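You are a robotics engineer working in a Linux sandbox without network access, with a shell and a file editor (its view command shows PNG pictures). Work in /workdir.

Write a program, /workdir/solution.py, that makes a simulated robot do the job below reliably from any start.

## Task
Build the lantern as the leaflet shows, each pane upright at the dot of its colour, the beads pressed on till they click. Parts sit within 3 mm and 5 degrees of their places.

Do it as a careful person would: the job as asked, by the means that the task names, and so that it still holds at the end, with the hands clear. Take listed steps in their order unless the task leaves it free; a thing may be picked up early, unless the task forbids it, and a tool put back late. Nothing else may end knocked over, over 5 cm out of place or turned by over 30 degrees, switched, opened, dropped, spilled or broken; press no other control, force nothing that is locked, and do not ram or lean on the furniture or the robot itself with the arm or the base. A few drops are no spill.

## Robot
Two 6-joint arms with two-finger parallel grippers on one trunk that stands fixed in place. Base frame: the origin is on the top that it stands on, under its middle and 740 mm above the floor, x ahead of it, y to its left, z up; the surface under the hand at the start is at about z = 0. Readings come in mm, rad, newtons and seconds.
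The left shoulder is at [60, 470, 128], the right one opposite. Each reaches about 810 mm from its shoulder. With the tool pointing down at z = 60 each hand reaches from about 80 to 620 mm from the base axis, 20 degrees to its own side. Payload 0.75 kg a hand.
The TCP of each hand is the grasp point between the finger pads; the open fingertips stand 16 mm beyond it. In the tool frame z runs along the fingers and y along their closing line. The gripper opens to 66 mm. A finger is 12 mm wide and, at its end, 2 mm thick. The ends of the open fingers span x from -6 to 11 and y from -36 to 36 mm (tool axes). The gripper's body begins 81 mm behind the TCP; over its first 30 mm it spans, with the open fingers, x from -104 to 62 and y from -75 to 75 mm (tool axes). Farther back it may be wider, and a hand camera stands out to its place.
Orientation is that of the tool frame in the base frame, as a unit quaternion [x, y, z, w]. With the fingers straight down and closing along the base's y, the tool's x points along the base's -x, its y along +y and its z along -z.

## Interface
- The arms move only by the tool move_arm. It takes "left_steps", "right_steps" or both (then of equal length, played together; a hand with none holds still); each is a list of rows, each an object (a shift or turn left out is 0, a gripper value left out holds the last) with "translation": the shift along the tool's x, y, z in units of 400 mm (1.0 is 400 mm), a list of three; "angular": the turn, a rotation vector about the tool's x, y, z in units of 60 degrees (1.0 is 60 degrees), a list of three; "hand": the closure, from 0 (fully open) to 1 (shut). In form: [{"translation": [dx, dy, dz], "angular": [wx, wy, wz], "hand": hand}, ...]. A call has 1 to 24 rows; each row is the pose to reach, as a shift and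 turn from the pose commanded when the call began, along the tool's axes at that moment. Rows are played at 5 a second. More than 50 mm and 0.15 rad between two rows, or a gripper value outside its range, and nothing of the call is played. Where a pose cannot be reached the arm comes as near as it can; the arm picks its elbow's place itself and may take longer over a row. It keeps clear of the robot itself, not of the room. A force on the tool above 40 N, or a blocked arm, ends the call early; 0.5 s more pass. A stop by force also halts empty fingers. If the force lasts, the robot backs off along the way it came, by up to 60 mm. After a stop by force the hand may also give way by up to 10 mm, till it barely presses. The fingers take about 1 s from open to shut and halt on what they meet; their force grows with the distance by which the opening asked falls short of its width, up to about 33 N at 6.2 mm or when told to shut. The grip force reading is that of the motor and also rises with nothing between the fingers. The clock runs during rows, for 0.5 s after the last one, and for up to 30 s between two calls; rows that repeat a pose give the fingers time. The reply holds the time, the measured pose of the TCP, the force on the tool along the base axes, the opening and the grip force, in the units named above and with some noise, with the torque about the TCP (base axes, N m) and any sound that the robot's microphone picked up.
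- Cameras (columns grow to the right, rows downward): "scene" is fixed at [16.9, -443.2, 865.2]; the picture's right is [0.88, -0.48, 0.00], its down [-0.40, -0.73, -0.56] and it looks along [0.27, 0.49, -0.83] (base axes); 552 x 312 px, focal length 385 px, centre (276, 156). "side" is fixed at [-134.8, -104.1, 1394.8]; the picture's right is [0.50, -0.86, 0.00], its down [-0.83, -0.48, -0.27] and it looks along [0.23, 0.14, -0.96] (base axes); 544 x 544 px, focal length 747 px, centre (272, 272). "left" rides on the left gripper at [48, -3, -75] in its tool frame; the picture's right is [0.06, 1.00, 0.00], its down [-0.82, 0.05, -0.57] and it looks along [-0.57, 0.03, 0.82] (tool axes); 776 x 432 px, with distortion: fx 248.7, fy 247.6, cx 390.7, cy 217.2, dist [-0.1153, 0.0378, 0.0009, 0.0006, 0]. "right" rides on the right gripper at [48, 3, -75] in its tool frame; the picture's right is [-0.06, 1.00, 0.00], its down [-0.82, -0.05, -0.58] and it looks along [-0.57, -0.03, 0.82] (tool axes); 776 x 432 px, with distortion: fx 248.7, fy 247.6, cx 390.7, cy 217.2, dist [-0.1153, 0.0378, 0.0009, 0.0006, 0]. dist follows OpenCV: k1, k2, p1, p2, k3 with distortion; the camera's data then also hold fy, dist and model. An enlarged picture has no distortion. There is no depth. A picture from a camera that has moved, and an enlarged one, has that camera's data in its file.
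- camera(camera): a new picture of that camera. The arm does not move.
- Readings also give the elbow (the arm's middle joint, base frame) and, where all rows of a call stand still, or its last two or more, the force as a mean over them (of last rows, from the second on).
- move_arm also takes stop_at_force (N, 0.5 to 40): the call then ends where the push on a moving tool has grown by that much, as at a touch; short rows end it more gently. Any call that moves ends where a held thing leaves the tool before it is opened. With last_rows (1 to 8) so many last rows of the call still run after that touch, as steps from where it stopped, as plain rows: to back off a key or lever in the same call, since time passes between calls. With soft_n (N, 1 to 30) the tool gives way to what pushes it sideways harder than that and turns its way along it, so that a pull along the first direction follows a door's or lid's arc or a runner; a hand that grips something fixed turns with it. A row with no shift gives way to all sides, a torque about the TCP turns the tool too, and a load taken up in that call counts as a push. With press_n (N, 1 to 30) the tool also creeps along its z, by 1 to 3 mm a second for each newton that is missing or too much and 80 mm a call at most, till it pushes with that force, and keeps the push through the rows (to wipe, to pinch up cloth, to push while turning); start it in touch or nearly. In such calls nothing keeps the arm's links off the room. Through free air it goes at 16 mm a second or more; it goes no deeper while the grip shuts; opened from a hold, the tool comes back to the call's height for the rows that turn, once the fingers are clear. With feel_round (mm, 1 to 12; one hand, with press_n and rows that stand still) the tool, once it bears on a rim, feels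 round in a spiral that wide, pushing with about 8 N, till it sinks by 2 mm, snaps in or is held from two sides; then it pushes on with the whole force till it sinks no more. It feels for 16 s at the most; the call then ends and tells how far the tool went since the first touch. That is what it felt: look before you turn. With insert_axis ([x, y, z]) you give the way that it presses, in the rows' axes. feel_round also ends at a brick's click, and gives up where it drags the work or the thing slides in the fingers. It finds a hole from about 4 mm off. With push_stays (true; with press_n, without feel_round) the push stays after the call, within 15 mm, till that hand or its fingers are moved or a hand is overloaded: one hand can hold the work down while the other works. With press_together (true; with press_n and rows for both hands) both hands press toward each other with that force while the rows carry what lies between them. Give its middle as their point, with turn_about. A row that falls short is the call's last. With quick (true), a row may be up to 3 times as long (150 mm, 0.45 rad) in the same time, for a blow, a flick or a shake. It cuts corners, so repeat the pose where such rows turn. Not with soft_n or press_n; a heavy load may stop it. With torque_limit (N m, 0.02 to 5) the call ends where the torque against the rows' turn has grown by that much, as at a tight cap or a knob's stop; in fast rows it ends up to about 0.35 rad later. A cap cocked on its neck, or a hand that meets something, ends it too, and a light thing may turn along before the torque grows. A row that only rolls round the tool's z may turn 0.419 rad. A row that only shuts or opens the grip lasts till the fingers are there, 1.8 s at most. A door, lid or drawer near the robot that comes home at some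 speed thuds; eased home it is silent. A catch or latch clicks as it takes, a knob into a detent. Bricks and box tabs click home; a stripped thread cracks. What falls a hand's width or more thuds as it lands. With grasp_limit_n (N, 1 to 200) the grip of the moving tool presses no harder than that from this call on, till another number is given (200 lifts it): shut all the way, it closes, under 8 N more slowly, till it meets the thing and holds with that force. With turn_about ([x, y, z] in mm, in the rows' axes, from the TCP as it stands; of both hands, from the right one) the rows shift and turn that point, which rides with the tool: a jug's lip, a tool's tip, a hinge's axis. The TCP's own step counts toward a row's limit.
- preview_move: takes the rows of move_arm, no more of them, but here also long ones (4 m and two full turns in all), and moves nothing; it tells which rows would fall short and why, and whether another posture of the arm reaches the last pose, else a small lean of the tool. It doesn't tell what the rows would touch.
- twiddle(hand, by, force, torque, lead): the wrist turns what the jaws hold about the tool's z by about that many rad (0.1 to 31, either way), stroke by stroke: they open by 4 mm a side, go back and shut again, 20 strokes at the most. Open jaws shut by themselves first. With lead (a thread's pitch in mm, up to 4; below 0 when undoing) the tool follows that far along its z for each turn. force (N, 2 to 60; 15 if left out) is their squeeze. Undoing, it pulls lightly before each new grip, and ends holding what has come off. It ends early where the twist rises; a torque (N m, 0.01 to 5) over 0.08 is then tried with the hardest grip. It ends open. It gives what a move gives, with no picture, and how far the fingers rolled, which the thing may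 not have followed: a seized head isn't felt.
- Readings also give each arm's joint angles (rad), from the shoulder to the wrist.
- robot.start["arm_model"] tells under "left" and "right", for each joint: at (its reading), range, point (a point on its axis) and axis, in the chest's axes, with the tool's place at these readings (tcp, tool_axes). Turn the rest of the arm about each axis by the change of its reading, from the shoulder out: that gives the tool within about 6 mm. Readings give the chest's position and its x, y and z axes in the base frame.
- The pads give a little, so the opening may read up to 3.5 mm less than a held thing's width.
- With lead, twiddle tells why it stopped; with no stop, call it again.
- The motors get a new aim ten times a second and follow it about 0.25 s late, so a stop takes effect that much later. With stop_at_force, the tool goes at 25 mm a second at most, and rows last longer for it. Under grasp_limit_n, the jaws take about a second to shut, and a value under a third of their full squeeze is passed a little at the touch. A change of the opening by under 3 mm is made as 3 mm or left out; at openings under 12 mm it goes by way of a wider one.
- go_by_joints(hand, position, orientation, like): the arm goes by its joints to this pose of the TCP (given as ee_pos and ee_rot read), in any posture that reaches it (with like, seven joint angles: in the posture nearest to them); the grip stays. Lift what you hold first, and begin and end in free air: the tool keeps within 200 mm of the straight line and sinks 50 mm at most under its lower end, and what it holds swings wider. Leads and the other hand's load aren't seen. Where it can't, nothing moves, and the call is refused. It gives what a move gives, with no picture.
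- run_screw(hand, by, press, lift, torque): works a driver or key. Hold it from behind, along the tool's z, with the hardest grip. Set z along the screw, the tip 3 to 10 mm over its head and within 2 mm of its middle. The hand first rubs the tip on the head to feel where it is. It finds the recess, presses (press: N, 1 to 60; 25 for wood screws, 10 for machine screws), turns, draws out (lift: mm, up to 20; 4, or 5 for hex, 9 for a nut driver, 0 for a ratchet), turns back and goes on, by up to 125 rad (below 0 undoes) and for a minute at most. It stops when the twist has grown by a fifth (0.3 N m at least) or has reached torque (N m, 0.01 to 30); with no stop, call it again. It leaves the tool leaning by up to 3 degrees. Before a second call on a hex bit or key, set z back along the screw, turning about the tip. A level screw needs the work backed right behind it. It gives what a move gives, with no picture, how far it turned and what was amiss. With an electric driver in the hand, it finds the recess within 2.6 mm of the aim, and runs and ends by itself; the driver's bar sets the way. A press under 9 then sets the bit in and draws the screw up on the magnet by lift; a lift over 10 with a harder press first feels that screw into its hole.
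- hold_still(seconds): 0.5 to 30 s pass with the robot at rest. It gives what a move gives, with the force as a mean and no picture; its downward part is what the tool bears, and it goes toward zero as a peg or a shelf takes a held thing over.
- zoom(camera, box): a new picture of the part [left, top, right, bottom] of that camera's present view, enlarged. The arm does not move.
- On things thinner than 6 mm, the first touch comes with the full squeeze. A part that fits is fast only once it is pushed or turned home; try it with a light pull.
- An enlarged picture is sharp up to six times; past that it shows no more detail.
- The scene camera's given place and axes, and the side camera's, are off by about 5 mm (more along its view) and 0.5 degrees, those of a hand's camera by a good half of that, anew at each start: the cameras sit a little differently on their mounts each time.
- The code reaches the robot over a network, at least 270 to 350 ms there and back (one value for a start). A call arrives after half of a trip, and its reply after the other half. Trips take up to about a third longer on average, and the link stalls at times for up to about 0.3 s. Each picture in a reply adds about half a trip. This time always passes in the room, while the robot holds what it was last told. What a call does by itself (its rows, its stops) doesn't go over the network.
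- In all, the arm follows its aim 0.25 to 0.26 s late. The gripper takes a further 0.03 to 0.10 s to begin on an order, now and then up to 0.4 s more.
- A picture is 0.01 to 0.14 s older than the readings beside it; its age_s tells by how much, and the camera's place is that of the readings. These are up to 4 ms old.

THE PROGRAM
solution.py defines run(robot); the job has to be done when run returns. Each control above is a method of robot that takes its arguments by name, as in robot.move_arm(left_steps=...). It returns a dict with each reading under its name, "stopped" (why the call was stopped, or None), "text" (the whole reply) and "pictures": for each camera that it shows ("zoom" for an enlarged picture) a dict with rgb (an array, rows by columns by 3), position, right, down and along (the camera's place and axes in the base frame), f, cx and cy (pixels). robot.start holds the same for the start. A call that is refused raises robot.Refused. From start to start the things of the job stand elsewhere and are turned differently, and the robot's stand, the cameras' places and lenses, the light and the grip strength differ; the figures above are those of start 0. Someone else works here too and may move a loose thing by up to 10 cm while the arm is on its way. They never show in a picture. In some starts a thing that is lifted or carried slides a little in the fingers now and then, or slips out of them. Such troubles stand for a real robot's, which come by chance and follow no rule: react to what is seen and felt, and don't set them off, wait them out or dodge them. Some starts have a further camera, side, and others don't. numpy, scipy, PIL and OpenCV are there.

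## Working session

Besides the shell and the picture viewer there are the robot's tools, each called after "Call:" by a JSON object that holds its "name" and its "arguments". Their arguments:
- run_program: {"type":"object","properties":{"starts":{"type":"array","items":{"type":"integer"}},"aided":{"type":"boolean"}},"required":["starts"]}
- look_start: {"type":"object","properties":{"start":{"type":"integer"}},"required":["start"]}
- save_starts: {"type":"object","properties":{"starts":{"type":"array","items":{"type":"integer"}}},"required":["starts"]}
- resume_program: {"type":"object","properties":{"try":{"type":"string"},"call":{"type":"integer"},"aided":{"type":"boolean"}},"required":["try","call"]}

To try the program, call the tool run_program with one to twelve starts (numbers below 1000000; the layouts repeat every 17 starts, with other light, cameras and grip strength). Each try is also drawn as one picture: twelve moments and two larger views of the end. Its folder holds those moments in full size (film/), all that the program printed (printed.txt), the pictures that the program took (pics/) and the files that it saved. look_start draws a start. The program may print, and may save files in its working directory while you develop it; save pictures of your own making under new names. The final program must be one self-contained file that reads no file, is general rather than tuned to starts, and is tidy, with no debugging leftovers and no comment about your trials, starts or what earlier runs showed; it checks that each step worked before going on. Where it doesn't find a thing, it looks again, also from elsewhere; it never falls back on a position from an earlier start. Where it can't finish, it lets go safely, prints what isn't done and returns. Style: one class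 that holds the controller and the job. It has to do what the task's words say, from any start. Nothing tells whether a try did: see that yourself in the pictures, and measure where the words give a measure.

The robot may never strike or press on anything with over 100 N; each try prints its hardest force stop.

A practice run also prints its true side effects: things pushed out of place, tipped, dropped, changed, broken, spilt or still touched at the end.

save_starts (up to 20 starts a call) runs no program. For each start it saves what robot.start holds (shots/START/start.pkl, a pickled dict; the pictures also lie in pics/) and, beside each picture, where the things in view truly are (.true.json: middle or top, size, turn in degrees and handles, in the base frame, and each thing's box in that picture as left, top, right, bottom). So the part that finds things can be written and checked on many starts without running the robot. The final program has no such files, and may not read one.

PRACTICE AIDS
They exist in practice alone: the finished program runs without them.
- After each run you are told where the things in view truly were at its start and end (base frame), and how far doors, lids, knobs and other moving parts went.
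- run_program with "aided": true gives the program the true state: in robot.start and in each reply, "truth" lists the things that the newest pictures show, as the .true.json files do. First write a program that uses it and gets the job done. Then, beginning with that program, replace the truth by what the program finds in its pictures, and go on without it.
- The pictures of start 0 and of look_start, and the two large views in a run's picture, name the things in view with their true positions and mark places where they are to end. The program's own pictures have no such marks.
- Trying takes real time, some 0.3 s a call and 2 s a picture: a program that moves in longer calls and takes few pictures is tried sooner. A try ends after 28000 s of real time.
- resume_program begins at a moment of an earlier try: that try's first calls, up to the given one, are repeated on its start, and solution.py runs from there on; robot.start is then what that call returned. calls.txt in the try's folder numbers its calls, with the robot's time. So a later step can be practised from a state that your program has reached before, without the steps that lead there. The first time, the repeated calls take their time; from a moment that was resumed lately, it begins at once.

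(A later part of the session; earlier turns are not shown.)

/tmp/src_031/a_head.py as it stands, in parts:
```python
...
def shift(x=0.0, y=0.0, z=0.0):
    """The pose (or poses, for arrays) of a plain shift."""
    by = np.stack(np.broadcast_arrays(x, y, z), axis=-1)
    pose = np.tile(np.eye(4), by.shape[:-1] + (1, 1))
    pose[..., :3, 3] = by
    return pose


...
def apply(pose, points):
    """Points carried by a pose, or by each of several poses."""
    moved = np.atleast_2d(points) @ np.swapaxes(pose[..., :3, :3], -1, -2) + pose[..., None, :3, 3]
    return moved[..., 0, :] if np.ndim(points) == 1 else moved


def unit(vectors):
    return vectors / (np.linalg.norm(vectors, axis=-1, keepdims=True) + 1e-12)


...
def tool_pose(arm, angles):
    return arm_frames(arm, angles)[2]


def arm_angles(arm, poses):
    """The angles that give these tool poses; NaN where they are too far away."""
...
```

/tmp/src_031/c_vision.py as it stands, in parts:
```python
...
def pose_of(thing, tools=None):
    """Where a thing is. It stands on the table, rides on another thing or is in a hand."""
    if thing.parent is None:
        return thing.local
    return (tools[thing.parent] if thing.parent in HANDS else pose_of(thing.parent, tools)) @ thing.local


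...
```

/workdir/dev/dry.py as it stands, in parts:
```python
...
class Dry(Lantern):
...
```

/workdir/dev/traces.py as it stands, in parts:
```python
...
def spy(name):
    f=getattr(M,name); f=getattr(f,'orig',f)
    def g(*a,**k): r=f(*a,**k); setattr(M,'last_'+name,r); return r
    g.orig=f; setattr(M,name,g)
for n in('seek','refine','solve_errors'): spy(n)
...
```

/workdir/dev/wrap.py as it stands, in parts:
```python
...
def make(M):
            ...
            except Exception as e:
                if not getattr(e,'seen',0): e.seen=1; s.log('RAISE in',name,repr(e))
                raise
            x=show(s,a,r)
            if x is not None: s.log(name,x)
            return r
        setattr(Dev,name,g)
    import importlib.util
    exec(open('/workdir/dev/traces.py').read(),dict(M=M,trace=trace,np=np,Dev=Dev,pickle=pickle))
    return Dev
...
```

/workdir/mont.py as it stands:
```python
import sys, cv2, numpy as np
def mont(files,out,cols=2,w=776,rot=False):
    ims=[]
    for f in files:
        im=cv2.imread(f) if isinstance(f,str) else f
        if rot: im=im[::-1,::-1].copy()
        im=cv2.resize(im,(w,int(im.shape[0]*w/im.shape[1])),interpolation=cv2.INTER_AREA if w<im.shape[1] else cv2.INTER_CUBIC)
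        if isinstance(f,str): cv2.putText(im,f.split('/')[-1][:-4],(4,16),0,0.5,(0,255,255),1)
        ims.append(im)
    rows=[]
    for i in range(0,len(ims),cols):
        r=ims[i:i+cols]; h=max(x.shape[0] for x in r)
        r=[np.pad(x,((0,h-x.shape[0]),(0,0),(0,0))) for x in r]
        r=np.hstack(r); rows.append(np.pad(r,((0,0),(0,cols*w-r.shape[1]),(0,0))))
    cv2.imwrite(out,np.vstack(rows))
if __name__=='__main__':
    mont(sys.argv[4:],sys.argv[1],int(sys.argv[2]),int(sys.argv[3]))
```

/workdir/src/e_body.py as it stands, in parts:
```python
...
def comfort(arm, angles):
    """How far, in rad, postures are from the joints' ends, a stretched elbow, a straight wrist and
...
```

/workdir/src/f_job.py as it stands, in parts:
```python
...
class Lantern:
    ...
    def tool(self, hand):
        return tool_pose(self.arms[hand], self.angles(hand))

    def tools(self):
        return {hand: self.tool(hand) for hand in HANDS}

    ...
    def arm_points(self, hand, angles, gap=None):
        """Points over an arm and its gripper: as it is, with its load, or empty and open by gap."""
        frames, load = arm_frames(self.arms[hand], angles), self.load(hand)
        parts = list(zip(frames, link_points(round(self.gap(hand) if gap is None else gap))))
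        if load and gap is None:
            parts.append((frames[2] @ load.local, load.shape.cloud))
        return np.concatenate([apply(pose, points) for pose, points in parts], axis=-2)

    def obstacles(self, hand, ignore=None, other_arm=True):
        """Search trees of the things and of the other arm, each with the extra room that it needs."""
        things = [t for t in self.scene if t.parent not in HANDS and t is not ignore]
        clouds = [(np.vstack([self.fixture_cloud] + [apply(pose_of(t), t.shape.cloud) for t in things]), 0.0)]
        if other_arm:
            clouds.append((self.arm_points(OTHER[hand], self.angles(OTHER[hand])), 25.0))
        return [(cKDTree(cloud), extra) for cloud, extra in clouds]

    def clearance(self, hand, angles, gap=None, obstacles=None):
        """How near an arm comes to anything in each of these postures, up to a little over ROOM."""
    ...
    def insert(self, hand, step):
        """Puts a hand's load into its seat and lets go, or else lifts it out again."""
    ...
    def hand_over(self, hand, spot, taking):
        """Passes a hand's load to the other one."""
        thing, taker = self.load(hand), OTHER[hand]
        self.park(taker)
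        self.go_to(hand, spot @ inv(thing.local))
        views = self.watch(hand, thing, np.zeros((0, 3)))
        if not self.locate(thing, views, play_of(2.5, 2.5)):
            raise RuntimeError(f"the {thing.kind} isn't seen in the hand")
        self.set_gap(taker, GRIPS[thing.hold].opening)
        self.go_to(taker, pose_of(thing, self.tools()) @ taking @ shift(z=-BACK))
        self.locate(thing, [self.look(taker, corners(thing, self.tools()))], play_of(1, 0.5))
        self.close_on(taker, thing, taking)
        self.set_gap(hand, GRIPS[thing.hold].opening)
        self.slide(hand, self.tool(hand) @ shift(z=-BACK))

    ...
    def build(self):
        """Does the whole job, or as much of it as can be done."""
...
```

```bash
cd /workdir; cat > /tmp/a.py <<'E'
import sys,os; sys.path.insert(0,'/workdir/dev')
from dry import *
class D(Dry):
    def travel(s,hand,goal,gap=None):
        try: Dry.travel(s,hand,goal,gap)
        except RuntimeError as e:
            if 'free way' in str(e):
                print([f.name for f in traceback.extract_stack()][-5:],hand,[(t.kind,t.colour,pose_of(t,s.tools())[:3,3].round()) for t in s.scene if t.kind in('block','leaflet','base','pane')])
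                for goal in (s.drives[hand].goal,goal):
                    P=tool_pose(s.arms[hand],goal); print(P[:3,3],P[:3,2],goal)
                    pts=s.arm_points(hand,goal[None])[0]
                    for tree,_ in s.obstacles(hand):
                        d,i=tree.query(pts); k=d.argmin(); print(k,pts[k],tree.data[i[k]],d[k],apply(inv(P),pts[k]))
                    for far in (0,30,60,130,220):
                        a=arm_angles(s.arms[hand],np.array([shift(z=far)@P,P@shift(z=-far)])); print(far,comfort(s.arms[hand],a),s.clearance(hand,np.nan_to_num(a)))
                    a=goal+np.array([(0,r,0,0,0,0) for r in (.15,.3,.5)]); print(comfort(s.arms[hand],a),s.clearance(hand,a))
                os._exit(0)
            raise
L=D(int(sys.argv[1])); L.build()
E
export OMP_NUM_THREADS=1 OPENBLAS_NUM_THREADS=1; cp /tmp/a.py dev/noway.py; python3 -u /tmp/a.py 1014 & python3 dev/dry.py 1016-1036 > /tmp/d2 2>&1; wait; grep -v 'OK .*[0-9]s$' /tmp/d2; wc -l /tmp/d2
```

```text
['advance', 'fetch', 'take', 'go_to', 'travel'] right [('leaflet', None, array([516.,  55.,   0.])), ('base', None, array([305., 188.,   0.])), ('block', None, array([  23., -226.,    0.])), ('pane', 'green', array([347., 193.,  20.])), ('pane', 'red', array([   6., -244.,    6.])), ('pane', 'blue', array([  40., -207.,    6.])), ('pane', 'yellow', array([  74., -171.,    6.]))]
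[263.31  71.45 246.2 ] [ 0.48  0.46 -0.74] [ 1.34  1.01 -0.99 -0.45  1.   -0.  ]
4 [  87.02 -420.91  176.78] [  86.31 -417.21   85.  ] 91.85369450405996 [ 452.14   77.72 -260.49]
1075 [223.84 118.62 368.03] [268.09 394.99 429.  ] 286.45584141567497 [-104.   -8.  -88.]
0 [0.13 0.13] [35. 35.]
30 [0.11 0.12] [35. 35.]
60 [0.08 0.1 ] [35. 35.]
130 [-1.    0.03] [ 0. 35.]
220 [-1.   -0.04] [ 0. 35.]
[0.13 0.13 0.13] [35. 35. 35.]
[ -15.1  -155.51   89.13] [ 0.63 -0.59 -0.5 ] [ 2.01  0.77 -1.31 -0.37  2.02 -0.36]
699 [-28.14 -40.24 114.83] [-32. -32. 105.] 13.389026323782979 [-22.  -75.  -89.5]
240 [-119.85   12.37  200.38] [-29.25 424.99 218.27] 422.82633445594803 [   0.67  -50.45 -221.34]
0 [0.13 0.13] [13.17 13.17]
30 [0.1  0.08] [16.12  7.57]
60 [ 0.03 -0.03] [2.96 0.  ]
130 [-0.15 -0.38] [ 0.   13.49]
220 [-0.4 -1. ] [ 0.   22.12]
[0.13 0.13 0.13] [ 9.42 10.34 33.84]
1023 OK  [374. 213.]  li:L0 po:L10 po:L10 po:L10 po:L10 pa:!R50~L40 pa:R50~L40 pa:R50~L40 pa:R50~L40 ro:L20 be:L10 be:L20 be:L10 be:L10 22s Looking again, as the left arm finds no free way.
20 /tmp/d2
```

```bash
cd /workdir; export OMP_NUM_THREADS=1 OPENBLAS_NUM_THREADS=1; python3 -u dev/noway.py 1023; (python3 dev/dry.py 1036-1080 > /tmp/d3 2>&1 &) ; cp -r src /tmp/src_032
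```

```text
['advance', 'fetch', 'take', 'go_to', 'travel'] left [('leaflet', None, array([504., 138.,   0.])), ('base', None, array([374., 213.,   0.])), ('block', None, array([  58., -187.,    0.])), ('pane', 'green', array([  70., -113.,    6.])), ('pane', 'red', array([  62., -162.,    6.])), ('pane', 'blue', array([  53., -212.,    6.])), ('pane', 'yellow', array([  45., -261.,    6.]))]
[411.96 268.65 157.05] [-0.17 -0.05 -0.98] [-0.46  1.12 -1.28 -0.12  1.53 -0.75]
257 [412.88 256.37 141.29] [406.53 262.76 124.  ] 19.50308851808388 [  0. -12.  16.]
779 [430.21 195.78 259.35] [ 311.91 -395.01  429.  ] 625.9448415838673 [  22.  -75. -100.]
0 [0.14 0.14] [19.47 19.47]
30 [0.15 0.15] [35. 35.]
60 [0.16 0.16] [35. 35.]
130 [0.12 0.12] [35. 35.]
220 [-1. -1.] [0. 0.]
[0.14 0.14 0.14] [35. 35. 35.]
[  46.28 -108.87  131.57] [ 0.63 -0.11 -0.77] [-1.82  0.45 -0.37  0.7   1.68  1.56]
206 [-19.14  -8.23 277.41] [-20.4  -6.  280. ] 3.64241494112487 [  31.3   -88.1  -164.12]
811 [   0.13 -177.04  206.23] [   6.69 -425.01  190.82] 248.5396790477531 [ 22.  75. -79.]
0 [0.12 0.12] [3.64 3.64]
30 [-0.09 -0.08] [2.52 1.77]
60 [-1. -1.] [2.5  7.25]
130 [-1. -1.] [ 2.5  23.43]
220 [-1. -1.] [ 2.5  23.91]
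[0.12 0.12 0.12] [0. 0. 0.]
```

```bash
cd /workdir; dev/lg 031_start17 . 200 | grep -v 'poise\|sink' | awk '$1>=515 && $1<=560 || $1>=660 && $1<=672'; ls runs/031_start17/v* | tr '\n' ' ' | sed 's/runs\/031_start17\///g' | grep -o 'v[0-9]*_locate_\(pane\|roof\)[^ ]*' | tr '\n' ' '
```

```text
515 close_on gap 2.0 force 30.1 (-33.6 0 51.7|0 120.2 0)
516 CHECKPOINT took_pane real 939 cpu 57
526 locate pane False gain 0.82 pa27/360 (-33.6 0 51.7|0 120.2 0)
526 RAISE in hand_over RuntimeError("the pane isn't seen in the hand")
526 CHECKPOINT trouble real 961 cpu 58
546 follow_base (318.0 54.4 0|0 0 65.9)
546 find leaflet 
546 find block 0.53@235,-187
546 find_panes yellow:0.64
546 find roof 0.40@351,518
546 find bead 0.33@191,-40 0.31@85,-159 0.27@122,-34 0.30@137,6
546 take_stock True
546 CHECKPOINT recovered real 1011 cpu 64
553 locate pane True gain 0.64 pa59/394 (-32.2 0.5 49.2|0.2 119.7 -0.2)
557 locate pane True gain 0.64 pa59/394 (-31.8 0.1 50.7|0.8 119.6 -0.2)
660 insert True
662 measure True part (0.1 0.2 -0.4|-0.3 -0.2 0) base (-0.2 0 0|0 0 0.1) wr S72 ba72/325 pa70/139 pa52/218 pa97/88 po86/148 po88/120 po56/192 po81/99 li33/90 pa72/104 [-3.0, -3.4, -1.4, 0]
662 check [-0.19 0.51 -0.62] 0.4 False
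662 check True
662 CHECKPOINT fit_pane real 1258 cpu 74
662 choose roof left at (350.8 517.9 0|0 0 36.8) tilt 20
668 locate roof False gain 0.83 ba72/325 pa70/139 pa52/218 pa97/88 po86/148 po88/120 po56/192 po81/99 li33/90 pa72/104 (350.8 517.9 0|0 0 36.8)
668 RAISE in take RuntimeError("the roof isn't where it was")
668 CHECKPOINT trouble real 1266 cpu 74
v079_locate_pane.jpg v090_locate_pane.jpg v101_locate_pane.jpg v102_locate_pane.jpg v103_locate_pane.jpg v104_locate_pane.jpg v112_locate_pane.jpg v113_locate_pane.jpg v114_locate_pane.jpg v115_locate_pane.jpg v126_locate_pane.jpg v136_locate_roof.jpg v144_locate_roof.jpg 
```

```bash
cd /workdir; R=runs/031_start17; python3 mont.py m1.png 2 760 $R/v136_locate_roof.jpg $R/v101_locate_pane.jpg $R/v102_locate_pane.jpg $R/v103_locate_pane.jpg $(ls runs/031_start19/v*locate_bead* | tr '\n' ' ' | cut -d' ' -f1-2) >/dev/null; dev/lg 031_start19 'locate bead|find bead|choose bead' 200 | sed -E 's/ (ro|pa|po|li|ba|be)[0-9]+\/[0-9]+//g';  dev/lg 031_start22 'locate bead|find bead|choose bead|settle|missed' 200 | sed -E 's/ (ro|pa|po|li|ba|be)[0-9]+\/[0-9]+//g'; dev/lg 031_start25 'locate bead|find bead|choose bead|settle|missed|NOTE' 200 | sed -E 's/ (ro|pa|po|li|ba|be)[0-9]+\/[0-9]+//g'; dev/lg 031_start17 'roof' 120| head; ls m1.png
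```

```text
65 find bead 0.51@283,-112 0.55@82,44 0.41@227,-53 0.50@279,33
622 choose bead left at (226.7 -53.3 0|0 0 0) tilt 10
629 locate bead True gain 0.76 (226.7 -52.7 -1.0|0 0 0)
666 choose bead left at (283.1 -112.3 0|0 0 0) tilt 20
672 locate bead True gain 0.85 (283.5 -111.7 -0.3|0 0 0)
709 choose bead left at (278.9 33.3 0|0 0 0) tilt 10
716 locate bead True gain 0.78 (278.8 33.4 -1.5|0 0 0)
751 choose bead left at (81.6 43.5 0|0 0 0) tilt 10
756 locate bead False gain 0.81 (81.6 43.5 0|0 0 0)
772 find bead 0.50@180,58
772 choose bead left at (180.1 57.7 0|0 0 0) tilt 10
776 locate bead True gain 0.57 (180.2 57.7 -0.6|0 0 0)
68 find bead 0.53@312,-83 0.54@156,-137 0.50@117,-131 0.55@143,-75
559 choose bead left at (311.8 -83.4 0|0 0 0) tilt 10
564 locate bead False gain 0.72 (311.8 -83.4 0|0 0 0)
582 find bead 0.38@157,-137 0.33@361,-113 0.33@117,-131 0.37@143,-75
582 choose bead left at (116.5 -130.8 0|0 0 0) tilt 10
586 locate bead True gain 0.56 (117.0 -129.6 -0.6|0 0 0)
642 choose bead left at (156.7 -136.7 0|0 0 0) tilt 10
649 locate bead True gain 0.67 (156.9 -135.5 -1.0|0 0 0)
655 settle False left miss [1.03 -2.17 5.28] lead [-1. -14. -18. -6. -11. -11.]
657 RAISE in close_on RuntimeError('the fingers missed the bead')
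674 find bead 0.44@360,-113 0.41@156,-137 0.37@142,-75
674 choose bead left at (156.3 -137.0 0|0 0 0) tilt 10
678 locate bead True gain 0.59 (157.2 -135.5 -0.9|0 0 0)
741 choose bead right at (360.2 -112.8 0|0 0 0) tilt 10
746 locate bead True gain 0.72 (361.0 -112.4 -0.7|0 0 0)
781 choose bead right at (142.2 -75.5 0|0 0 0) tilt 20
787 locate bead True gain 0.72 (143.8 -74.3 -0.3|0 0 0)
62 find bead 0.48@176,-134 0.41@122,-27 0.45@136,-125 0.37@280,-82
520 choose bead left at (136.4 -124.8 0|0 0 0) tilt 10
527 locate bead True gain 0.74 (136.4 -123.8 -1.3|0 0 0)
556 NOTE move_arm None ['heard: snap']
561 choose bead left at (175.6 -134.3 0|0 0 0) tilt 10
566 locate bead True gain 0.82 (175.8 -133.5 -1.0|0 0 0)
572 RAISE in close_on RuntimeError('the fingers missed the bead')
591 find bead 0.26@191,-205 0.25@121,-28 0.36@279,-83
591 choose bead left at (121.2 -27.6 0|0 0 0) tilt 10
595 locate bead True gain 0.55 (122.0 -26.2 -0.9|0 0 0)
624 NOTE move_arm None ['heard: snap']
629 choose bead right at (191.2 -204.5 0|0 0 0) tilt 10
633 locate bead True gain 0.58 (191.4 -203.4 -0.3|0 0 0)
660 NOTE move_arm None ['heard: snap']
665 choose bead right at (279.1 -83.2 0|0 0 0) tilt 20
671 locate bead True gain 0.64 (279.4 -81.3 -0.7|0 0 0)
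700 NOTE move_arm None ['heard: snap']
63 find roof 0.45@351,519
546 find roof 0.40@351,518
662 choose roof left at (350.8 517.9 0|0 0 36.8) tilt 20
668 locate roof False gain 0.83 ba72/325 pa70/139 pa52/218 pa97/88 po86/148 po88/120 po56/192 po81/99 li33/90 pa72/104 (
668 RAISE in take RuntimeError("the roof isn't where it was")
684 find roof 0.43@393,490
684 choose roof left at (393.0 490.4 0|0 0 32.1) tilt 20
687 locate roof True gain 0.48 ba72/325 pa70/139 pa52/218 pa97/88 po86/148 po88/120 po56/192 po81/99 li33/90 pa72/104 (3
692 CHECKPOINT took_roof real 1297 cpu 81
718 CHECKPOINT fit_roof real 1335 cpu 85
m1.png
```

View /workdir/m1.png

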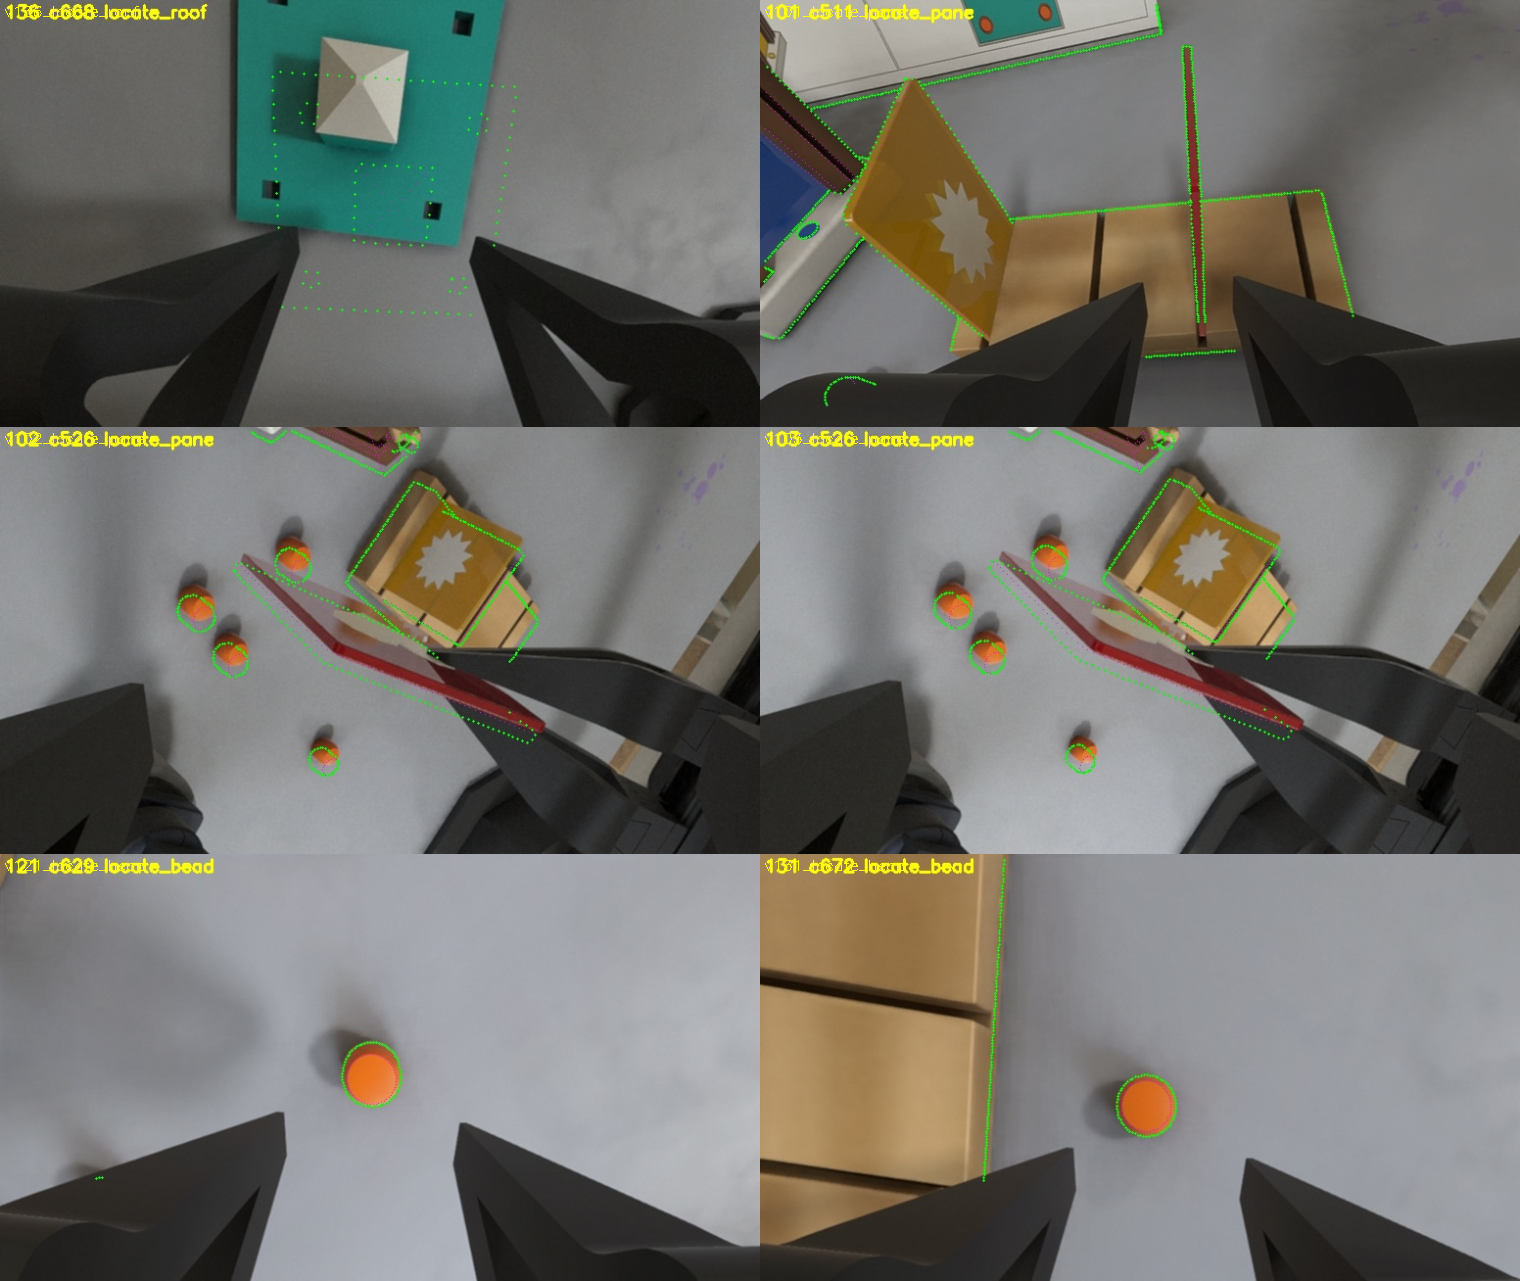

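```bash
cd /workdir; python3 - <<'E'
def sub(f,a,b):
    s=open(f).read(); assert s.count(a)==1,(f,a,s.count(a)); open(f,'w').write(s.replace(a,b))
sub('src/f_job.py','views = self.watch(hand, thing, np.zeros((0, 3)))','views = self.watch(hand, thing, np.zeros((0, 3)), spot[:3, Y])')
sub('dev/traces.py',"g.orig=f; setattr(M,name,g)","g.orig=f; setattr(M,name,g); import c_vision; hasattr(c_vision,name) and setattr(c_vision,name,g)")
E
cat > /tmp/a.py <<'E'
import sys,os; sys.path.insert(0,'/workdir/dev')
from dry import *
class D(Dry):
    def look(s,cam,pts=None): return (s.tool(cam)@s.arms[cam].camera)[:3,3]-pts.mean(axis=0) if pts is not None else None
    def viewpoints(s,*a,**k): r=Dry.viewpoints(s,*a,**k); s.n=len(r[0]); return r
    def watch(s,hand,thing,points,along=None):
        v=Dry.watch(s,hand,thing,points,along)
        if not len(points): P=pose_of(thing,s.tools()); print(hand,s.n,P[:3,3].round(),'face-on',[(round(abs(unit(x)@P[:3,1]),2),round(np.linalg.norm(x))) for x in v[:2]],'angle',round(np.degrees(np.arccos(min(1,unit(v[0])@unit(v[1]))))))
        return v
for S in (0,37,33,4): L=D(S); L.build()
E
OMP_NUM_THREADS=1 python3 /tmp/a.py 2>&1 | sed 's/np.float64//g'; grep -v 'OK .*[0-9]s$' /tmp/d3; wc -l /tmp/d3
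```

```text
right 75 [180. 120. 220.] face-on [((0.12), 260), ((0.32), 260)] angle 31
The lantern is built.
right 142 [ 180. -120.  220.] face-on [((0.05), 200), ((0.46), 200)] angle 31
left 108 [180.   0. 290.] face-on [((0.1), 260), ((0.25), 200)] angle 22
right 128 [180.  -0. 220.] face-on [((0.05), 260), ((0.59), 200)] angle 39
The lantern is built.
right 134 [180.   0. 220.] face-on [((0.05), 260), ((0.46), 260)] angle 32
right 128 [180.  -0. 220.] face-on [((0.24), 260), ((0.32), 260)] angle 32
right 134 [180.   0. 220.] face-on [((0.05), 260), ((0.46), 260)] angle 32
right 134 [180.   0. 220.] face-on [((0.05), 260), ((0.46), 260)] angle 32
The lantern is built.
right 74 [180. 120. 220.] face-on [((0.12), 260), ((0.32), 260)] angle 31
right 74 [180. 120. 220.] face-on [((0.12), 260), ((0.32), 260)] angle 31
right 74 [180. 120. 220.] face-on [((0.12), 260), ((0.32), 260)] angle 31
right 74 [180. 120. 220.] face-on [((0.12), 260), ((0.32), 260)] angle 31
The lantern is built.
5 /tmp/d3
```

```bash
cd /workdir; ps aux | grep dry.py | head -3; cat /tmp/d3 | cut -c1-60; cp -r src/* /tmp/src_032/
```

```text
agent    10910  0.0  0.0   4320  2704 ?        S    17:58   0:00 grep dry.py
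1036 OK  [132. 203.]  li:L0 po:L0 po:L0 po:L20 po:L30 pa:L50
1037 OK  [263. 120.]  li:R20_L0 po:L10 po:L10 po:L10 po:L10 
1038 OK  [235. 112.]  li:L0 po:L10 po:L20 po:L30 po:R20 pa:R
1039 OK  [379. 166.]  li:L0 po:L0 po:L10 po:L10 po:L20 pa:R6
1040 OK  [349. -21.]  li:L20_R0 po:L20 po:L0 po:L20 po:L40 p
1041 OK  [258. 152.]  li:L0 po:L20 po:L10 po:L10 po:L30 pa:R
1042 OK  [374. -30.]  li:L20_R0 po:R20 po:L30 po:L20 po:L20 
```

Call:
{"name": "run_program", "arguments": {"starts": [37,50,38,34,23,24,27,29]}}

```text
start 37: the program ran to its end; ended at 1902 s after 935 calls; force stops 0; side effects: none; picture: runs/032_start37/film.png
truly, at the start (base frame, mm): lantern base middle [187.0, 47.0, 62.0], turned -23.0 degrees; battery tea light middle [464.0, -26.0, 18.0], turned 8.0 degrees; grooved post middle [354.0, 102.0, 45.0], turned 95.0 degrees; grooved post middle [390.0, 9.0, 45.0], turned 165.0 degrees; grooved post middle [229.0, 210.0, 45.0], turned 80.0 degrees; grooved post middle [300.0, 112.0, 45.0], turned 71.0 degrees; lantern pane middle [303.0, -229.0, 51.0], turned 23.0 degrees; lantern pane middle [343.0, -324.0, 51.0], turned 23.0 degrees; lantern pane middle [284.0, -186.0, 51.0], turned 23.0 degrees; lantern pane middle [323.0, -278.0, 51.0], turned 23.0 degrees; lantern roof middle [308.0, 387.0, 21.0], turned 109.0 degrees; cap bead middle [154.0, -111.0, 9.0], turned 81.0 degrees; cap bead middle [154.0, -73.0, 9.0], turned 61.0 degrees; cap bead middle [300.0, -65.0, 9.0], turned -166.0 degrees; cap bead middle [227.0, -90.0, 9.0], turned 134.0 degrees; slotted block middle [313.0, -254.0, 11.0], turned -67.0 degrees
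truly, at the end (base frame, mm): lantern base middle [187.0, 45.0, 62.0], turned -23.0 degrees; battery tea light middle [187.0, 45.0, 38.0], turned -15.0 degrees; grooved post middle [132.0, 23.0, 65.0], turned 66.0 degrees; grooved post middle [165.0, 100.0, 65.0], turned -24.0 degrees; grooved post middle [242.0, 68.0, 65.0], turned -20.0 degrees; grooved post middle [209.0, -10.0, 65.0], turned -113.0 degrees; lantern pane middle [204.0, 83.0, 65.0], turned 157.0 degrees; lantern pane middle [148.0, 62.0, 65.0], turned -113.0 degrees; lantern pane middle [226.0, 28.0, 65.0], turned -113.0 degrees; lantern pane middle [170.0, 7.0, 65.0], turned 158.0 degrees; lantern roof middle [187.0, 45.0, 131.0], turned -113.0 degrees; cap bead middle [165.0, 101.0, 125.0], turned 107.0 degrees; cap bead middle [209.0, -10.0, 125.0], turned -85.0 degrees; cap bead middle [132.0, 23.0, 125.0], turned 86.0 degrees; cap bead middle [242.0, 68.0, 125.0], turned 14.0 degrees; slotted block middle [313.0, -254.0, 11.0], turned -67.0 degrees
The lantern is built.

start 50: the program ran to its end; ended at 1723 s after 830 calls; force stops 0; side effects: none; picture: runs/032_start50/film.png
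truly, at the start (base frame, mm): lantern base middle [90.0, 223.0, 62.0], turned 0.0 degrees; battery tea light middle [457.0, 95.0, 18.0], turned -20.0 degrees; grooved post middle [364.0, 312.0, 45.0], turned 79.0 degrees; grooved post middle [154.0, 0.0, 45.0], turned 154.0 degrees; grooved post middle [475.0, 8.0, 45.0], turned 155.0 degrees; grooved post middle [331.0, -93.0, 45.0], turned 65.0 degrees; lantern pane middle [328.0, -229.0, 51.0], turned 2.0 degrees; lantern pane middle [332.0, -332.0, 51.0], turned 2.0 degrees; lantern pane middle [327.0, -182.0, 51.0], turned 2.0 degrees; lantern pane middle [330.0, -282.0, 51.0], turned 2.0 degrees; lantern roof middle [255.0, 441.0, 21.0], turned -10.0 degrees; cap bead middle [222.0, 39.0, 9.0], turned 33.0 degrees; cap bead middle [223.0, -114.0, 9.0], turned 40.0 degrees; cap bead middle [321.0, -33.0, 9.0], turned -149.0 degrees; cap bead middle [229.0, -60.0, 9.0], turned -127.0 degrees; slotted block middle [329.0, -256.0, 11.0], turned -88.0 degrees
truly, at the end (base frame, mm): lantern base middle [89.0, 223.0, 62.0], turned -1.0 degrees; battery tea light middle [89.0, 222.0, 38.0], turned -172.0 degrees; grooved post middle [132.0, 264.0, 65.0], turned -3.0 degrees; grooved post middle [47.0, 181.0, 65.0], turned -2.0 degrees; grooved post middle [48.0, 266.0, 65.0], turned -1.0 degrees; grooved post middle [130.0, 180.0, 65.0], turned -91.0 degrees; lantern pane middle [90.0, 265.0, 65.0], turned -1.0 degrees; lantern pane middle [48.0, 223.0, 65.0], turned -91.0 degrees; lantern pane middle [131.0, 222.0, 65.0], turned -91.0 degrees; lantern pane middle [89.0, 181.0, 65.0], turned 179.0 degrees; lantern roof middle [89.0, 223.0, 131.0], turned 88.0 degrees; cap bead middle [130.0, 180.0, 125.0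], turned 49.0 degrees; cap bead middle [48.0, 266.0, 125.0], turned -12.0 degrees; cap bead middle [46.0, 182.0, 125.0], turned 149.0 degrees; cap bead middle [132.0, 264.0, 125.0], turned -160.0 degrees; slotted block middle [329.0, -253.0, 11.0], turned -88.0 degrees
The lantern is built.

start 38: the program ran to its end; ended at 251 s after 128 calls; force stops 0; side effects: none; picture: runs/032_start38/film.png
truly, at the start (base frame, mm): lantern base middle [95.0, 269.0, 62.0], turned 61.0 degrees; battery tea light middle [295.0, 130.0, 18.0], turned -118.0 degrees; grooved post middle [180.0, -42.0, 45.0], turned -25.0 degrees; grooved post middle [324.0, -34.0, 45.0], turned 83.0 degrees; grooved post middle [206.0, 15.0, 45.0], turned 59.0 degrees; grooved post middle [248.0, -95.0, 45.0], turned -111.0 degrees; lantern pane middle [369.0, -186.0, 51.0], turned -15.0 degrees; lantern pane middle [342.0, -285.0, 51.0], turned -15.0 degrees; lantern pane middle [381.0, -141.0, 51.0], turned -15.0 degrees; lantern pane middle [355.0, -237.0, 51.0], turned -15.0 degrees; lantern roof middle [356.0, 288.0, 21.0], turned 68.0 degrees; cap bead middle [79.0, -206.0, 9.0], turned 66.0 degrees; cap bead middle [242.0, -194.0, 9.0], turned -98.0 degrees; cap bead middle [327.0, -76.0, 9.0], turned -143.0 degrees; cap bead middle [240.0, -268.0, 9.0], turned 23.0 degrees; slotted block middle [362.0, -212.0, 11.0], turned -105.0 degrees
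truly, at the end (base frame, mm): lantern base middle [95.0, 269.0, 62.0], turned 61.0 degrees; battery tea light middle [295.0, 130.0, 18.0], turned -118.0 degrees; grooved post middle [180.0, -42.0, 45.0], turned -25.0 degrees; grooved post middle [324.0, -34.0, 45.0], turned 83.0 degrees; grooved post middle [206.0, 15.0, 45.0], turned 59.0 degrees; grooved post middle [248.0, -95.0, 45.0], turned -111.0 degrees; lantern pane middle [369.0, -186.0, 51.0], turned -15.0 degrees; lantern pane middle [342.0, -285.0, 51.0], turned -15.0 degrees; lantern pane middle [381.0, -141.0, 51.0], turned -15.0 degrees; lantern pane middle [355.0, -237.0, 51.0], turned -15.0 degrees; lantern roof middle [356.0, 288.0, 21.0], turned 68.0 degrees; cap bead middle [79.0, -206.0, 9.0], turned 66.0 degrees; cap bead middle [242.0, -194.0, 9.0], turned -98.0 degrees; cap bead middle [327.0, -76.0, 9.0], turned -143.0 degrees; cap bead middle [240.0, -268.0, 9.0], turned 23.0 degrees; glue stick lid middle [600.0, 460.0, 76.0], turned -40.0 degrees
Stopped, as the right camera finds no place to look from. Not fitted: all parts.

start 34: the program ran to its end; ended at 1471 s after 717 calls; force stops 0; side effects: none; picture: runs/032_start34/film.png
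truly, at the start (base frame, mm): lantern base middle [320.0, 52.0, 62.0], turned 156.0 degrees; battery tea light middle [261.0, 355.0, 18.0], turned 102.0 degrees; grooved post middle [165.0, 96.0, 45.0], turned -75.0 degrees; grooved post middle [85.0, 229.0, 45.0], turned 174.0 degrees; grooved post middle [268.0, 280.0, 45.0], turned 59.0 degrees; grooved post middle [344.0, 208.0, 45.0], turned -125.0 degrees; lantern pane middle [238.0, -161.0, 51.0], turned -5.0 degrees; lantern pane middle [228.0, -263.0, 51.0], turned -5.0 degrees; lantern pane middle [242.0, -114.0, 51.0], turned -5.0 degrees; lantern pane middle [233.0, -214.0, 51.0], turned -5.0 degrees; lantern roof middle [357.0, 515.0, 21.0], turned 36.0 degrees; cap bead middle [140.0, 6.0, 9.0], turned -158.0 degrees; cap bead middle [86.0, -159.0, 9.0], turned -105.0 degrees; cap bead middle [124.0, -33.0, 9.0], turned -102.0 degrees; cap bead middle [193.0, -39.0, 9.0], turned -4.0 degrees; slotted block middle [235.0, -187.0, 11.0], turned -95.0 degrees
truly, at the end (base frame, mm): lantern base middle [319.0, 55.0, 62.0], turned 155.0 degrees; battery tea light middle [319.0, 56.0, 38.0], turned -71.0 degrees; grooved post middle [375.0, 75.0, 65.0], turned -119.0 degrees; grooved post middle [298.0, 111.0, 65.0], turned -25.0 degrees; grooved post middle [263.0, 35.0, 65.0], turned 155.0 degrees; grooved post middle [339.0, -1.0, 65.0], turned -27.0 degrees; lantern pane middle [301.0, 18.0, 65.0], turned -25.0 degrees; lantern pane middle [357.0, 37.0, 65.0], turned -114.0 degrees; lantern pane middle [281.0, 74.0, 65.0], turned -114.0 degrees; lantern pane middle [336.0, 94.0, 65.0], turned 155.0 degrees; lantern roof middle [318.0, 55.0, 131.0], turned 65.0 degrees; cap bead middle [375.0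, 75.0, 125.0], turned 135.0 degrees; cap bead middle [339.0, -1.0, 125.0], turned -84.0 degrees; cap bead middle [263.0, 35.0, 125.0], turned -95.0 degrees; cap bead middle [298.0, 111.0, 125.0], turned 15.0 degrees; glue stick lid middle [600.0, 610.0, 76.0], turned -40.0 degrees
The lantern is built.

start 23: the program ran to its end; ended at 1588 s after 765 calls; force stops 0; side effects: none; picture: runs/032_start23/film.png
truly, at the start (base frame, mm): lantern base middle [358.0, 186.0, 62.0], turned 75.0 degrees; battery tea light middle [418.0, 355.0, 18.0], turned -68.0 degrees; grooved post middle [413.0, 297.0, 45.0], turned -63.0 degrees; grooved post middle [87.0, 195.0, 45.0], turned 97.0 degrees; grooved post middle [123.0, 73.0, 45.0], turned -106.0 degrees; grooved post middle [396.0, 31.0, 45.0], turned 174.0 degrees; lantern pane middle [369.0, -139.0, 51.0], turned -10.0 degrees; lantern pane middle [352.0, -241.0, 51.0], turned -10.0 degrees; lantern pane middle [377.0, -93.0, 51.0], turned -10.0 degrees; lantern pane middle [360.0, -191.0, 51.0], turned -10.0 degrees; lantern roof middle [372.0, 591.0, 21.0], turned -67.0 degrees; cap bead middle [158.0, 112.0, 9.0], turned -179.0 degrees; cap bead middle [173.0, 41.0, 9.0], turned -109.0 degrees; cap bead middle [227.0, 83.0, 9.0], turned -65.0 degrees; cap bead middle [298.0, -1.0, 9.0], turned -155.0 degrees; slotted block middle [365.0, -165.0, 11.0], turned -100.0 degrees
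truly, at the end (base frame, mm): lantern base middle [353.0, 186.0, 62.0], turned 75.0 degrees; battery tea light middle [352.0, 187.0, 38.0], turned -158.0 degrees; grooved post middle [382.0, 135.0, 65.0], turned 75.0 degrees; grooved post middle [404.0, 216.0, 65.0], turned -105.0 degrees; grooved post middle [301.0, 157.0, 65.0], turned 169.0 degrees; grooved post middle [322.0, 238.0, 65.0], turned -105.0 degrees; lantern pane middle [311.0, 197.0, 65.0], turned 74.0 degrees; lantern pane middle [341.0, 146.0, 65.0], turned -15.0 degrees; lantern pane middle [363.0, 228.0, 65.0], turned -15.0 degrees; lantern pane middle [393.0, 176.0, 65.0], turned 75.0 degrees; lantern roof middle [352.0, 186.0, 131.0], turned -15.0 degrees; cap bead middle [382.0, 135.0, 125.0], turned -27.0 degrees; cap bead middle [404.0, 216.0, 125.0], turned 64.0 degrees; cap bead middle [301.0, 157.0, 125.0], turned -153.0 degrees; cap bead middle [323.0, 238.0, 125.0], turned -168.0 degrees
Looking again, as the left arm was stopped on its way.
The lantern is built.

start 24: the program ran to its end; ended at 1914 s after 932 calls; force stops 0; side effects: none; picture: runs/032_start24/film.png
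truly, at the start (base frame, mm): lantern base middle [430.0, -70.0, 62.0], turned -73.0 degrees; battery tea light middle [341.0, 47.0, 18.0], turned -163.0 degrees; grooved post middle [388.0, 145.0, 45.0], turned -32.0 degrees; grooved post middle [329.0, 158.0, 45.0], turned 116.0 degrees; grooved post middle [159.0, 100.0, 45.0], turned 22.0 degrees; grooved post middle [280.0, -164.0, 45.0], turned 88.0 degrees; lantern pane middle [361.0, -327.0, 51.0], turned 25.0 degrees; lantern pane middle [404.0, -421.0, 51.0], turned 25.0 degrees; lantern pane middle [341.0, -285.0, 51.0], turned 25.0 degrees; lantern pane middle [383.0, -375.0, 51.0], turned 25.0 degrees; lantern roof middle [190.0, 326.0, 21.0], turned 175.0 degrees; cap bead middle [94.0, -170.0, 9.0], turned 82.0 degrees; cap bead middle [212.0, -267.0, 9.0], turned 81.0 degrees; cap bead middle [234.0, -216.0, 9.0], turned 101.0 degrees; cap bead middle [102.0, -306.0, 9.0], turned -115.0 degrees; slotted block middle [372.0, -351.0, 11.0], turned -65.0 degrees
truly, at the end (base frame, mm): lantern base middle [424.0, -70.0, 62.0], turned -72.0 degrees; battery tea light middle [425.0, -69.0, 38.0], turned 81.0 degrees; grooved post middle [477.0, -97.0, 65.0], turned 17.0 degrees; grooved post middle [397.0, -122.0, 65.0], turned -158.0 degrees; grooved post middle [452.0, -17.0, 65.0], turned -163.0 degrees; grooved post middle [372.0, -42.0, 65.0], turned -73.0 degrees; lantern pane middle [464.0, -56.0, 65.0], turned -73.0 degrees; lantern pane middle [411.0, -29.0, 65.0], turned -162.0 degrees; lantern pane middle [437.0, -109.0, 65.0], turned -163.0 degrees; lantern pane middle [384.0, -82.0, 65.0], turned 107.0 degrees; lantern roof middle [424.0, -70.0, 131.0], turned 17.0 degrees; cap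 bead middle [372.0, -42.0, 125.0], turned 119.0 degrees; cap bead middle [397.0, -122.0, 125.0], turned 172.0 degrees; cap bead middle [452.0, -17.0, 125.0], turned -160.0 degrees; cap bead middle [477.0, -97.0, 125.0], turned 43.0 degrees; slotted block middle [371.0, -350.0, 11.0], turned -66.0 degrees
Looking again, as a pose is out of reach.
Looking again, as the left camera finds no place to look from.
The lantern is built.

start 27: the program ran to its end; ended at 1499 s after 756 calls; force stops 0; side effects: none; picture: runs/032_start27/film.png
truly, at the start (base frame, mm): lantern base middle [225.0, 78.0, 62.0], turned -10.0 degrees; battery tea light middle [82.0, -152.0, 18.0], turned 58.0 degrees; grooved post middle [162.0, -75.0, 45.0], turned -135.0 degrees; grooved post middle [97.0, -23.0, 45.0], turned -27.0 degrees; grooved post middle [-30.0, -164.0, 45.0], turned 31.0 degrees; grooved post middle [-33.0, 104.0, 45.0], turned 80.0 degrees; lantern pane middle [34.0, 209.0, 51.0], turned -169.0 degrees; lantern pane middle [14.0, 310.0, 51.0], turned -169.0 degrees; lantern pane middle [43.0, 162.0, 51.0], turned -169.0 degrees; lantern pane middle [23.0, 260.0, 51.0], turned -169.0 degrees; lantern roof middle [134.0, -270.0, 21.0], turned 2.0 degrees; cap bead middle [276.0, 218.0, 9.0], turned 145.0 degrees; cap bead middle [386.0, 148.0, 9.0], turned 12.0 degrees; cap bead middle [94.0, 69.0, 9.0], turned -146.0 degrees; cap bead middle [254.0, 291.0, 9.0], turned -57.0 degrees
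truly, at the end (base frame, mm): lantern base middle [224.0, 78.0, 62.0], turned -9.0 degrees; battery tea light middle [223.0, 78.0, 38.0], turned 94.0 degrees; grooved post middle [189.0, 126.0, 65.0], turned 80.0 degrees; grooved post middle [175.0, 42.0, 65.0], turned 81.0 degrees; grooved post middle [259.0, 30.0, 65.0], turned -100.0 degrees; grooved post middle [272.0, 113.0, 65.0], turned -103.0 degrees; lantern pane middle [230.0, 119.0, 65.0], turned -8.0 degrees; lantern pane middle [182.0, 84.0, 65.0], turned 81.0 degrees; lantern pane middle [265.0, 71.0, 65.0], turned -98.0 degrees; lantern pane middle [217.0, 36.0, 65.0], turned -9.0 degrees; lantern roof middle [224.0, 77.0, 131.0], turned 171.0 degrees; cap bead middle [259.0, 30.0, 125.0], turned -156.0 degrees; cap bead middle [188.0, 126.0, 125.0], turned -121.0 degrees; cap bead middle [272.0, 113.0, 125.0], turned 133.0 degrees; cap bead middle [176.0, 43.0, 125.0], turned -148.0 degrees
The lantern is built.

start 29: the program ran to its end; ended at 1842 s after 913 calls; force stops 0; side effects: none; picture: runs/032_start29/film.png
truly, at the start (base frame, mm): lantern base middle [357.0, 113.0, 62.0], turned -90.0 degrees; battery tea light middle [134.0, 265.0, 18.0], turned -167.0 degrees; grooved post middle [401.0, 1.0, 45.0], turned 143.0 degrees; grooved post middle [247.0, 74.0, 45.0], turned -153.0 degrees; grooved post middle [45.0, 131.0, 45.0], turned 111.0 degrees; grooved post middle [134.0, -110.0, 45.0], turned -3.0 degrees; lantern pane middle [316.0, -202.0, 51.0], turned -20.0 degrees; lantern pane middle [281.0, -299.0, 51.0], turned -20.0 degrees; lantern pane middle [332.0, -158.0, 51.0], turned -20.0 degrees; lantern pane middle [298.0, -252.0, 51.0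], turned -20.0 degrees; lantern roof middle [374.0, 387.0, 21.0], turned 107.0 degrees; cap bead middle [94.0, -31.0, 9.0], turned 135.0 degrees; cap bead middle [178.0, -206.0, 9.0], turned -96.0 degrees; cap bead middle [338.0, -13.0, 9.0], turned -75.0 degrees; cap bead middle [285.0, -5.0, 9.0], turned -103.0 degrees; slotted block middle [307.0, -227.0, 11.0], turned -110.0 degrees
truly, at the end (base frame, mm): lantern base middle [356.0, 121.0, 62.0], turned -86.0 degrees; battery tea light middle [355.0, 121.0, 38.0], turned 2.0 degrees; grooved post middle [316.0, 76.0, 65.0], turned 98.0 degrees; grooved post middle [400.0, 82.0, 65.0], turned 91.0 degrees; grooved post middle [311.0, 160.0, 65.0], turned -86.0 degrees; grooved post middle [395.0, 166.0, 65.0], turned -176.0 degrees; lantern pane middle [397.0, 125.0, 65.0], turned 94.0 degrees; lantern pane middle [353.0, 163.0, 65.0], turned -176.0 degrees; lantern pane middle [358.0, 80.0, 65.0], turned -176.0 degrees; lantern pane middle [314.0, 118.0, 65.0], turned 93.0 degrees; lantern roof middle [355.0, 121.0, 131.0], turned -176.0 degrees; cap bead middle [311.0, 160.0, 125.0], turned -45.0 degrees; cap bead middle [316.0, 76.0, 125.0], turned -25.0 degrees; cap bead middle [400.0, 82.0, 125.0], turned -146.0 degrees; cap bead middle [395.0, 166.0, 125.0], turned -81.0 degrees; slotted block middle [310.0, -222.0, 11.0], turned -110.0 degrees
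The lantern is built.
```

```bash
cd /workdir; dev/lg 032_start38 . 220 | head -30; echo; dev/lg 032_start23 . 230 | grep -B4 -A2 'RAISE'; echo; dev/lg 032_start24 . 200 | grep -B7 -A2 'RAISE'; grep -v 'OK .*[0-9]s$' /tmp/d3 | cut -c1-330; wc -l /tmp/d3
```

```text
21 find_base (82.2 298.6 0|0 0 62.9)
60 calibrate False (82.2 298.6 0|0 0 62.9) {} 0
75 find_base (80.2 298.0 0|0 0 63.3)
116 calibrate False (80.2 298.0 0|0 0 63.3) {} 0
127 RAISE in survey RuntimeError('the right camera finds no place to look from')

545 locate roof True gain 0.72 ro91/138 (366.7 593.7 0.7|0 0 23.2)
550 close_on gap 33.0 force 28.8 (-2.4 0 26.7|121.9 122.6 10.7)
551 CHECKPOINT took_roof real 1111 cpu 50
552 NOTE move_arm stopped in row 12 (left hand): the held thing left the tool; the commanded pose is now the measured one ['stopped in row 12 (left hand): the held thing left the tool; the commanded pose is now the measured one']
552 RAISE in travel RuntimeError('the left arm was stopped on its way')
552 CHECKPOINT trouble real 1114 cpu 50
570 follow_base (352.3 185.4 0|0 0 75.8)

123 CHECKPOINT fit_light real 216 cpu 15
123 choose post left at (154.6 99.4 0|0 0 21.9) tilt 30
128 locate post True gain 0.61 po64/78 (153.2 99.9 -0.2|0 0 21.5)
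132 close_on gap 23.0 force 29.2 (-39.2 0 74.0|110.4 109.8 29.5)
133 CHECKPOINT took_post real 229 cpu 16
141 measure True part (-4.3 1.0 2.5|0.4 3.3 0.5) base (0.6 -0.4 0|0 0 0) wr [-0. -0. -0.2] S90 ba86/536 po90/215 li91/184 []
141 CHECKPOINT lined real 245 cpu 17
141 RAISE in enter RuntimeError('a pose is out of reach')
141 CHECKPOINT trouble real 245 cpu 17
148 RAISE in recover RuntimeError('the left camera finds no place to look from')
148 CHECKPOINT trouble real 258 cpu 17
165 follow_base (425.2 -72.0 0|0 0 16.9)
44 /tmp/d3
```

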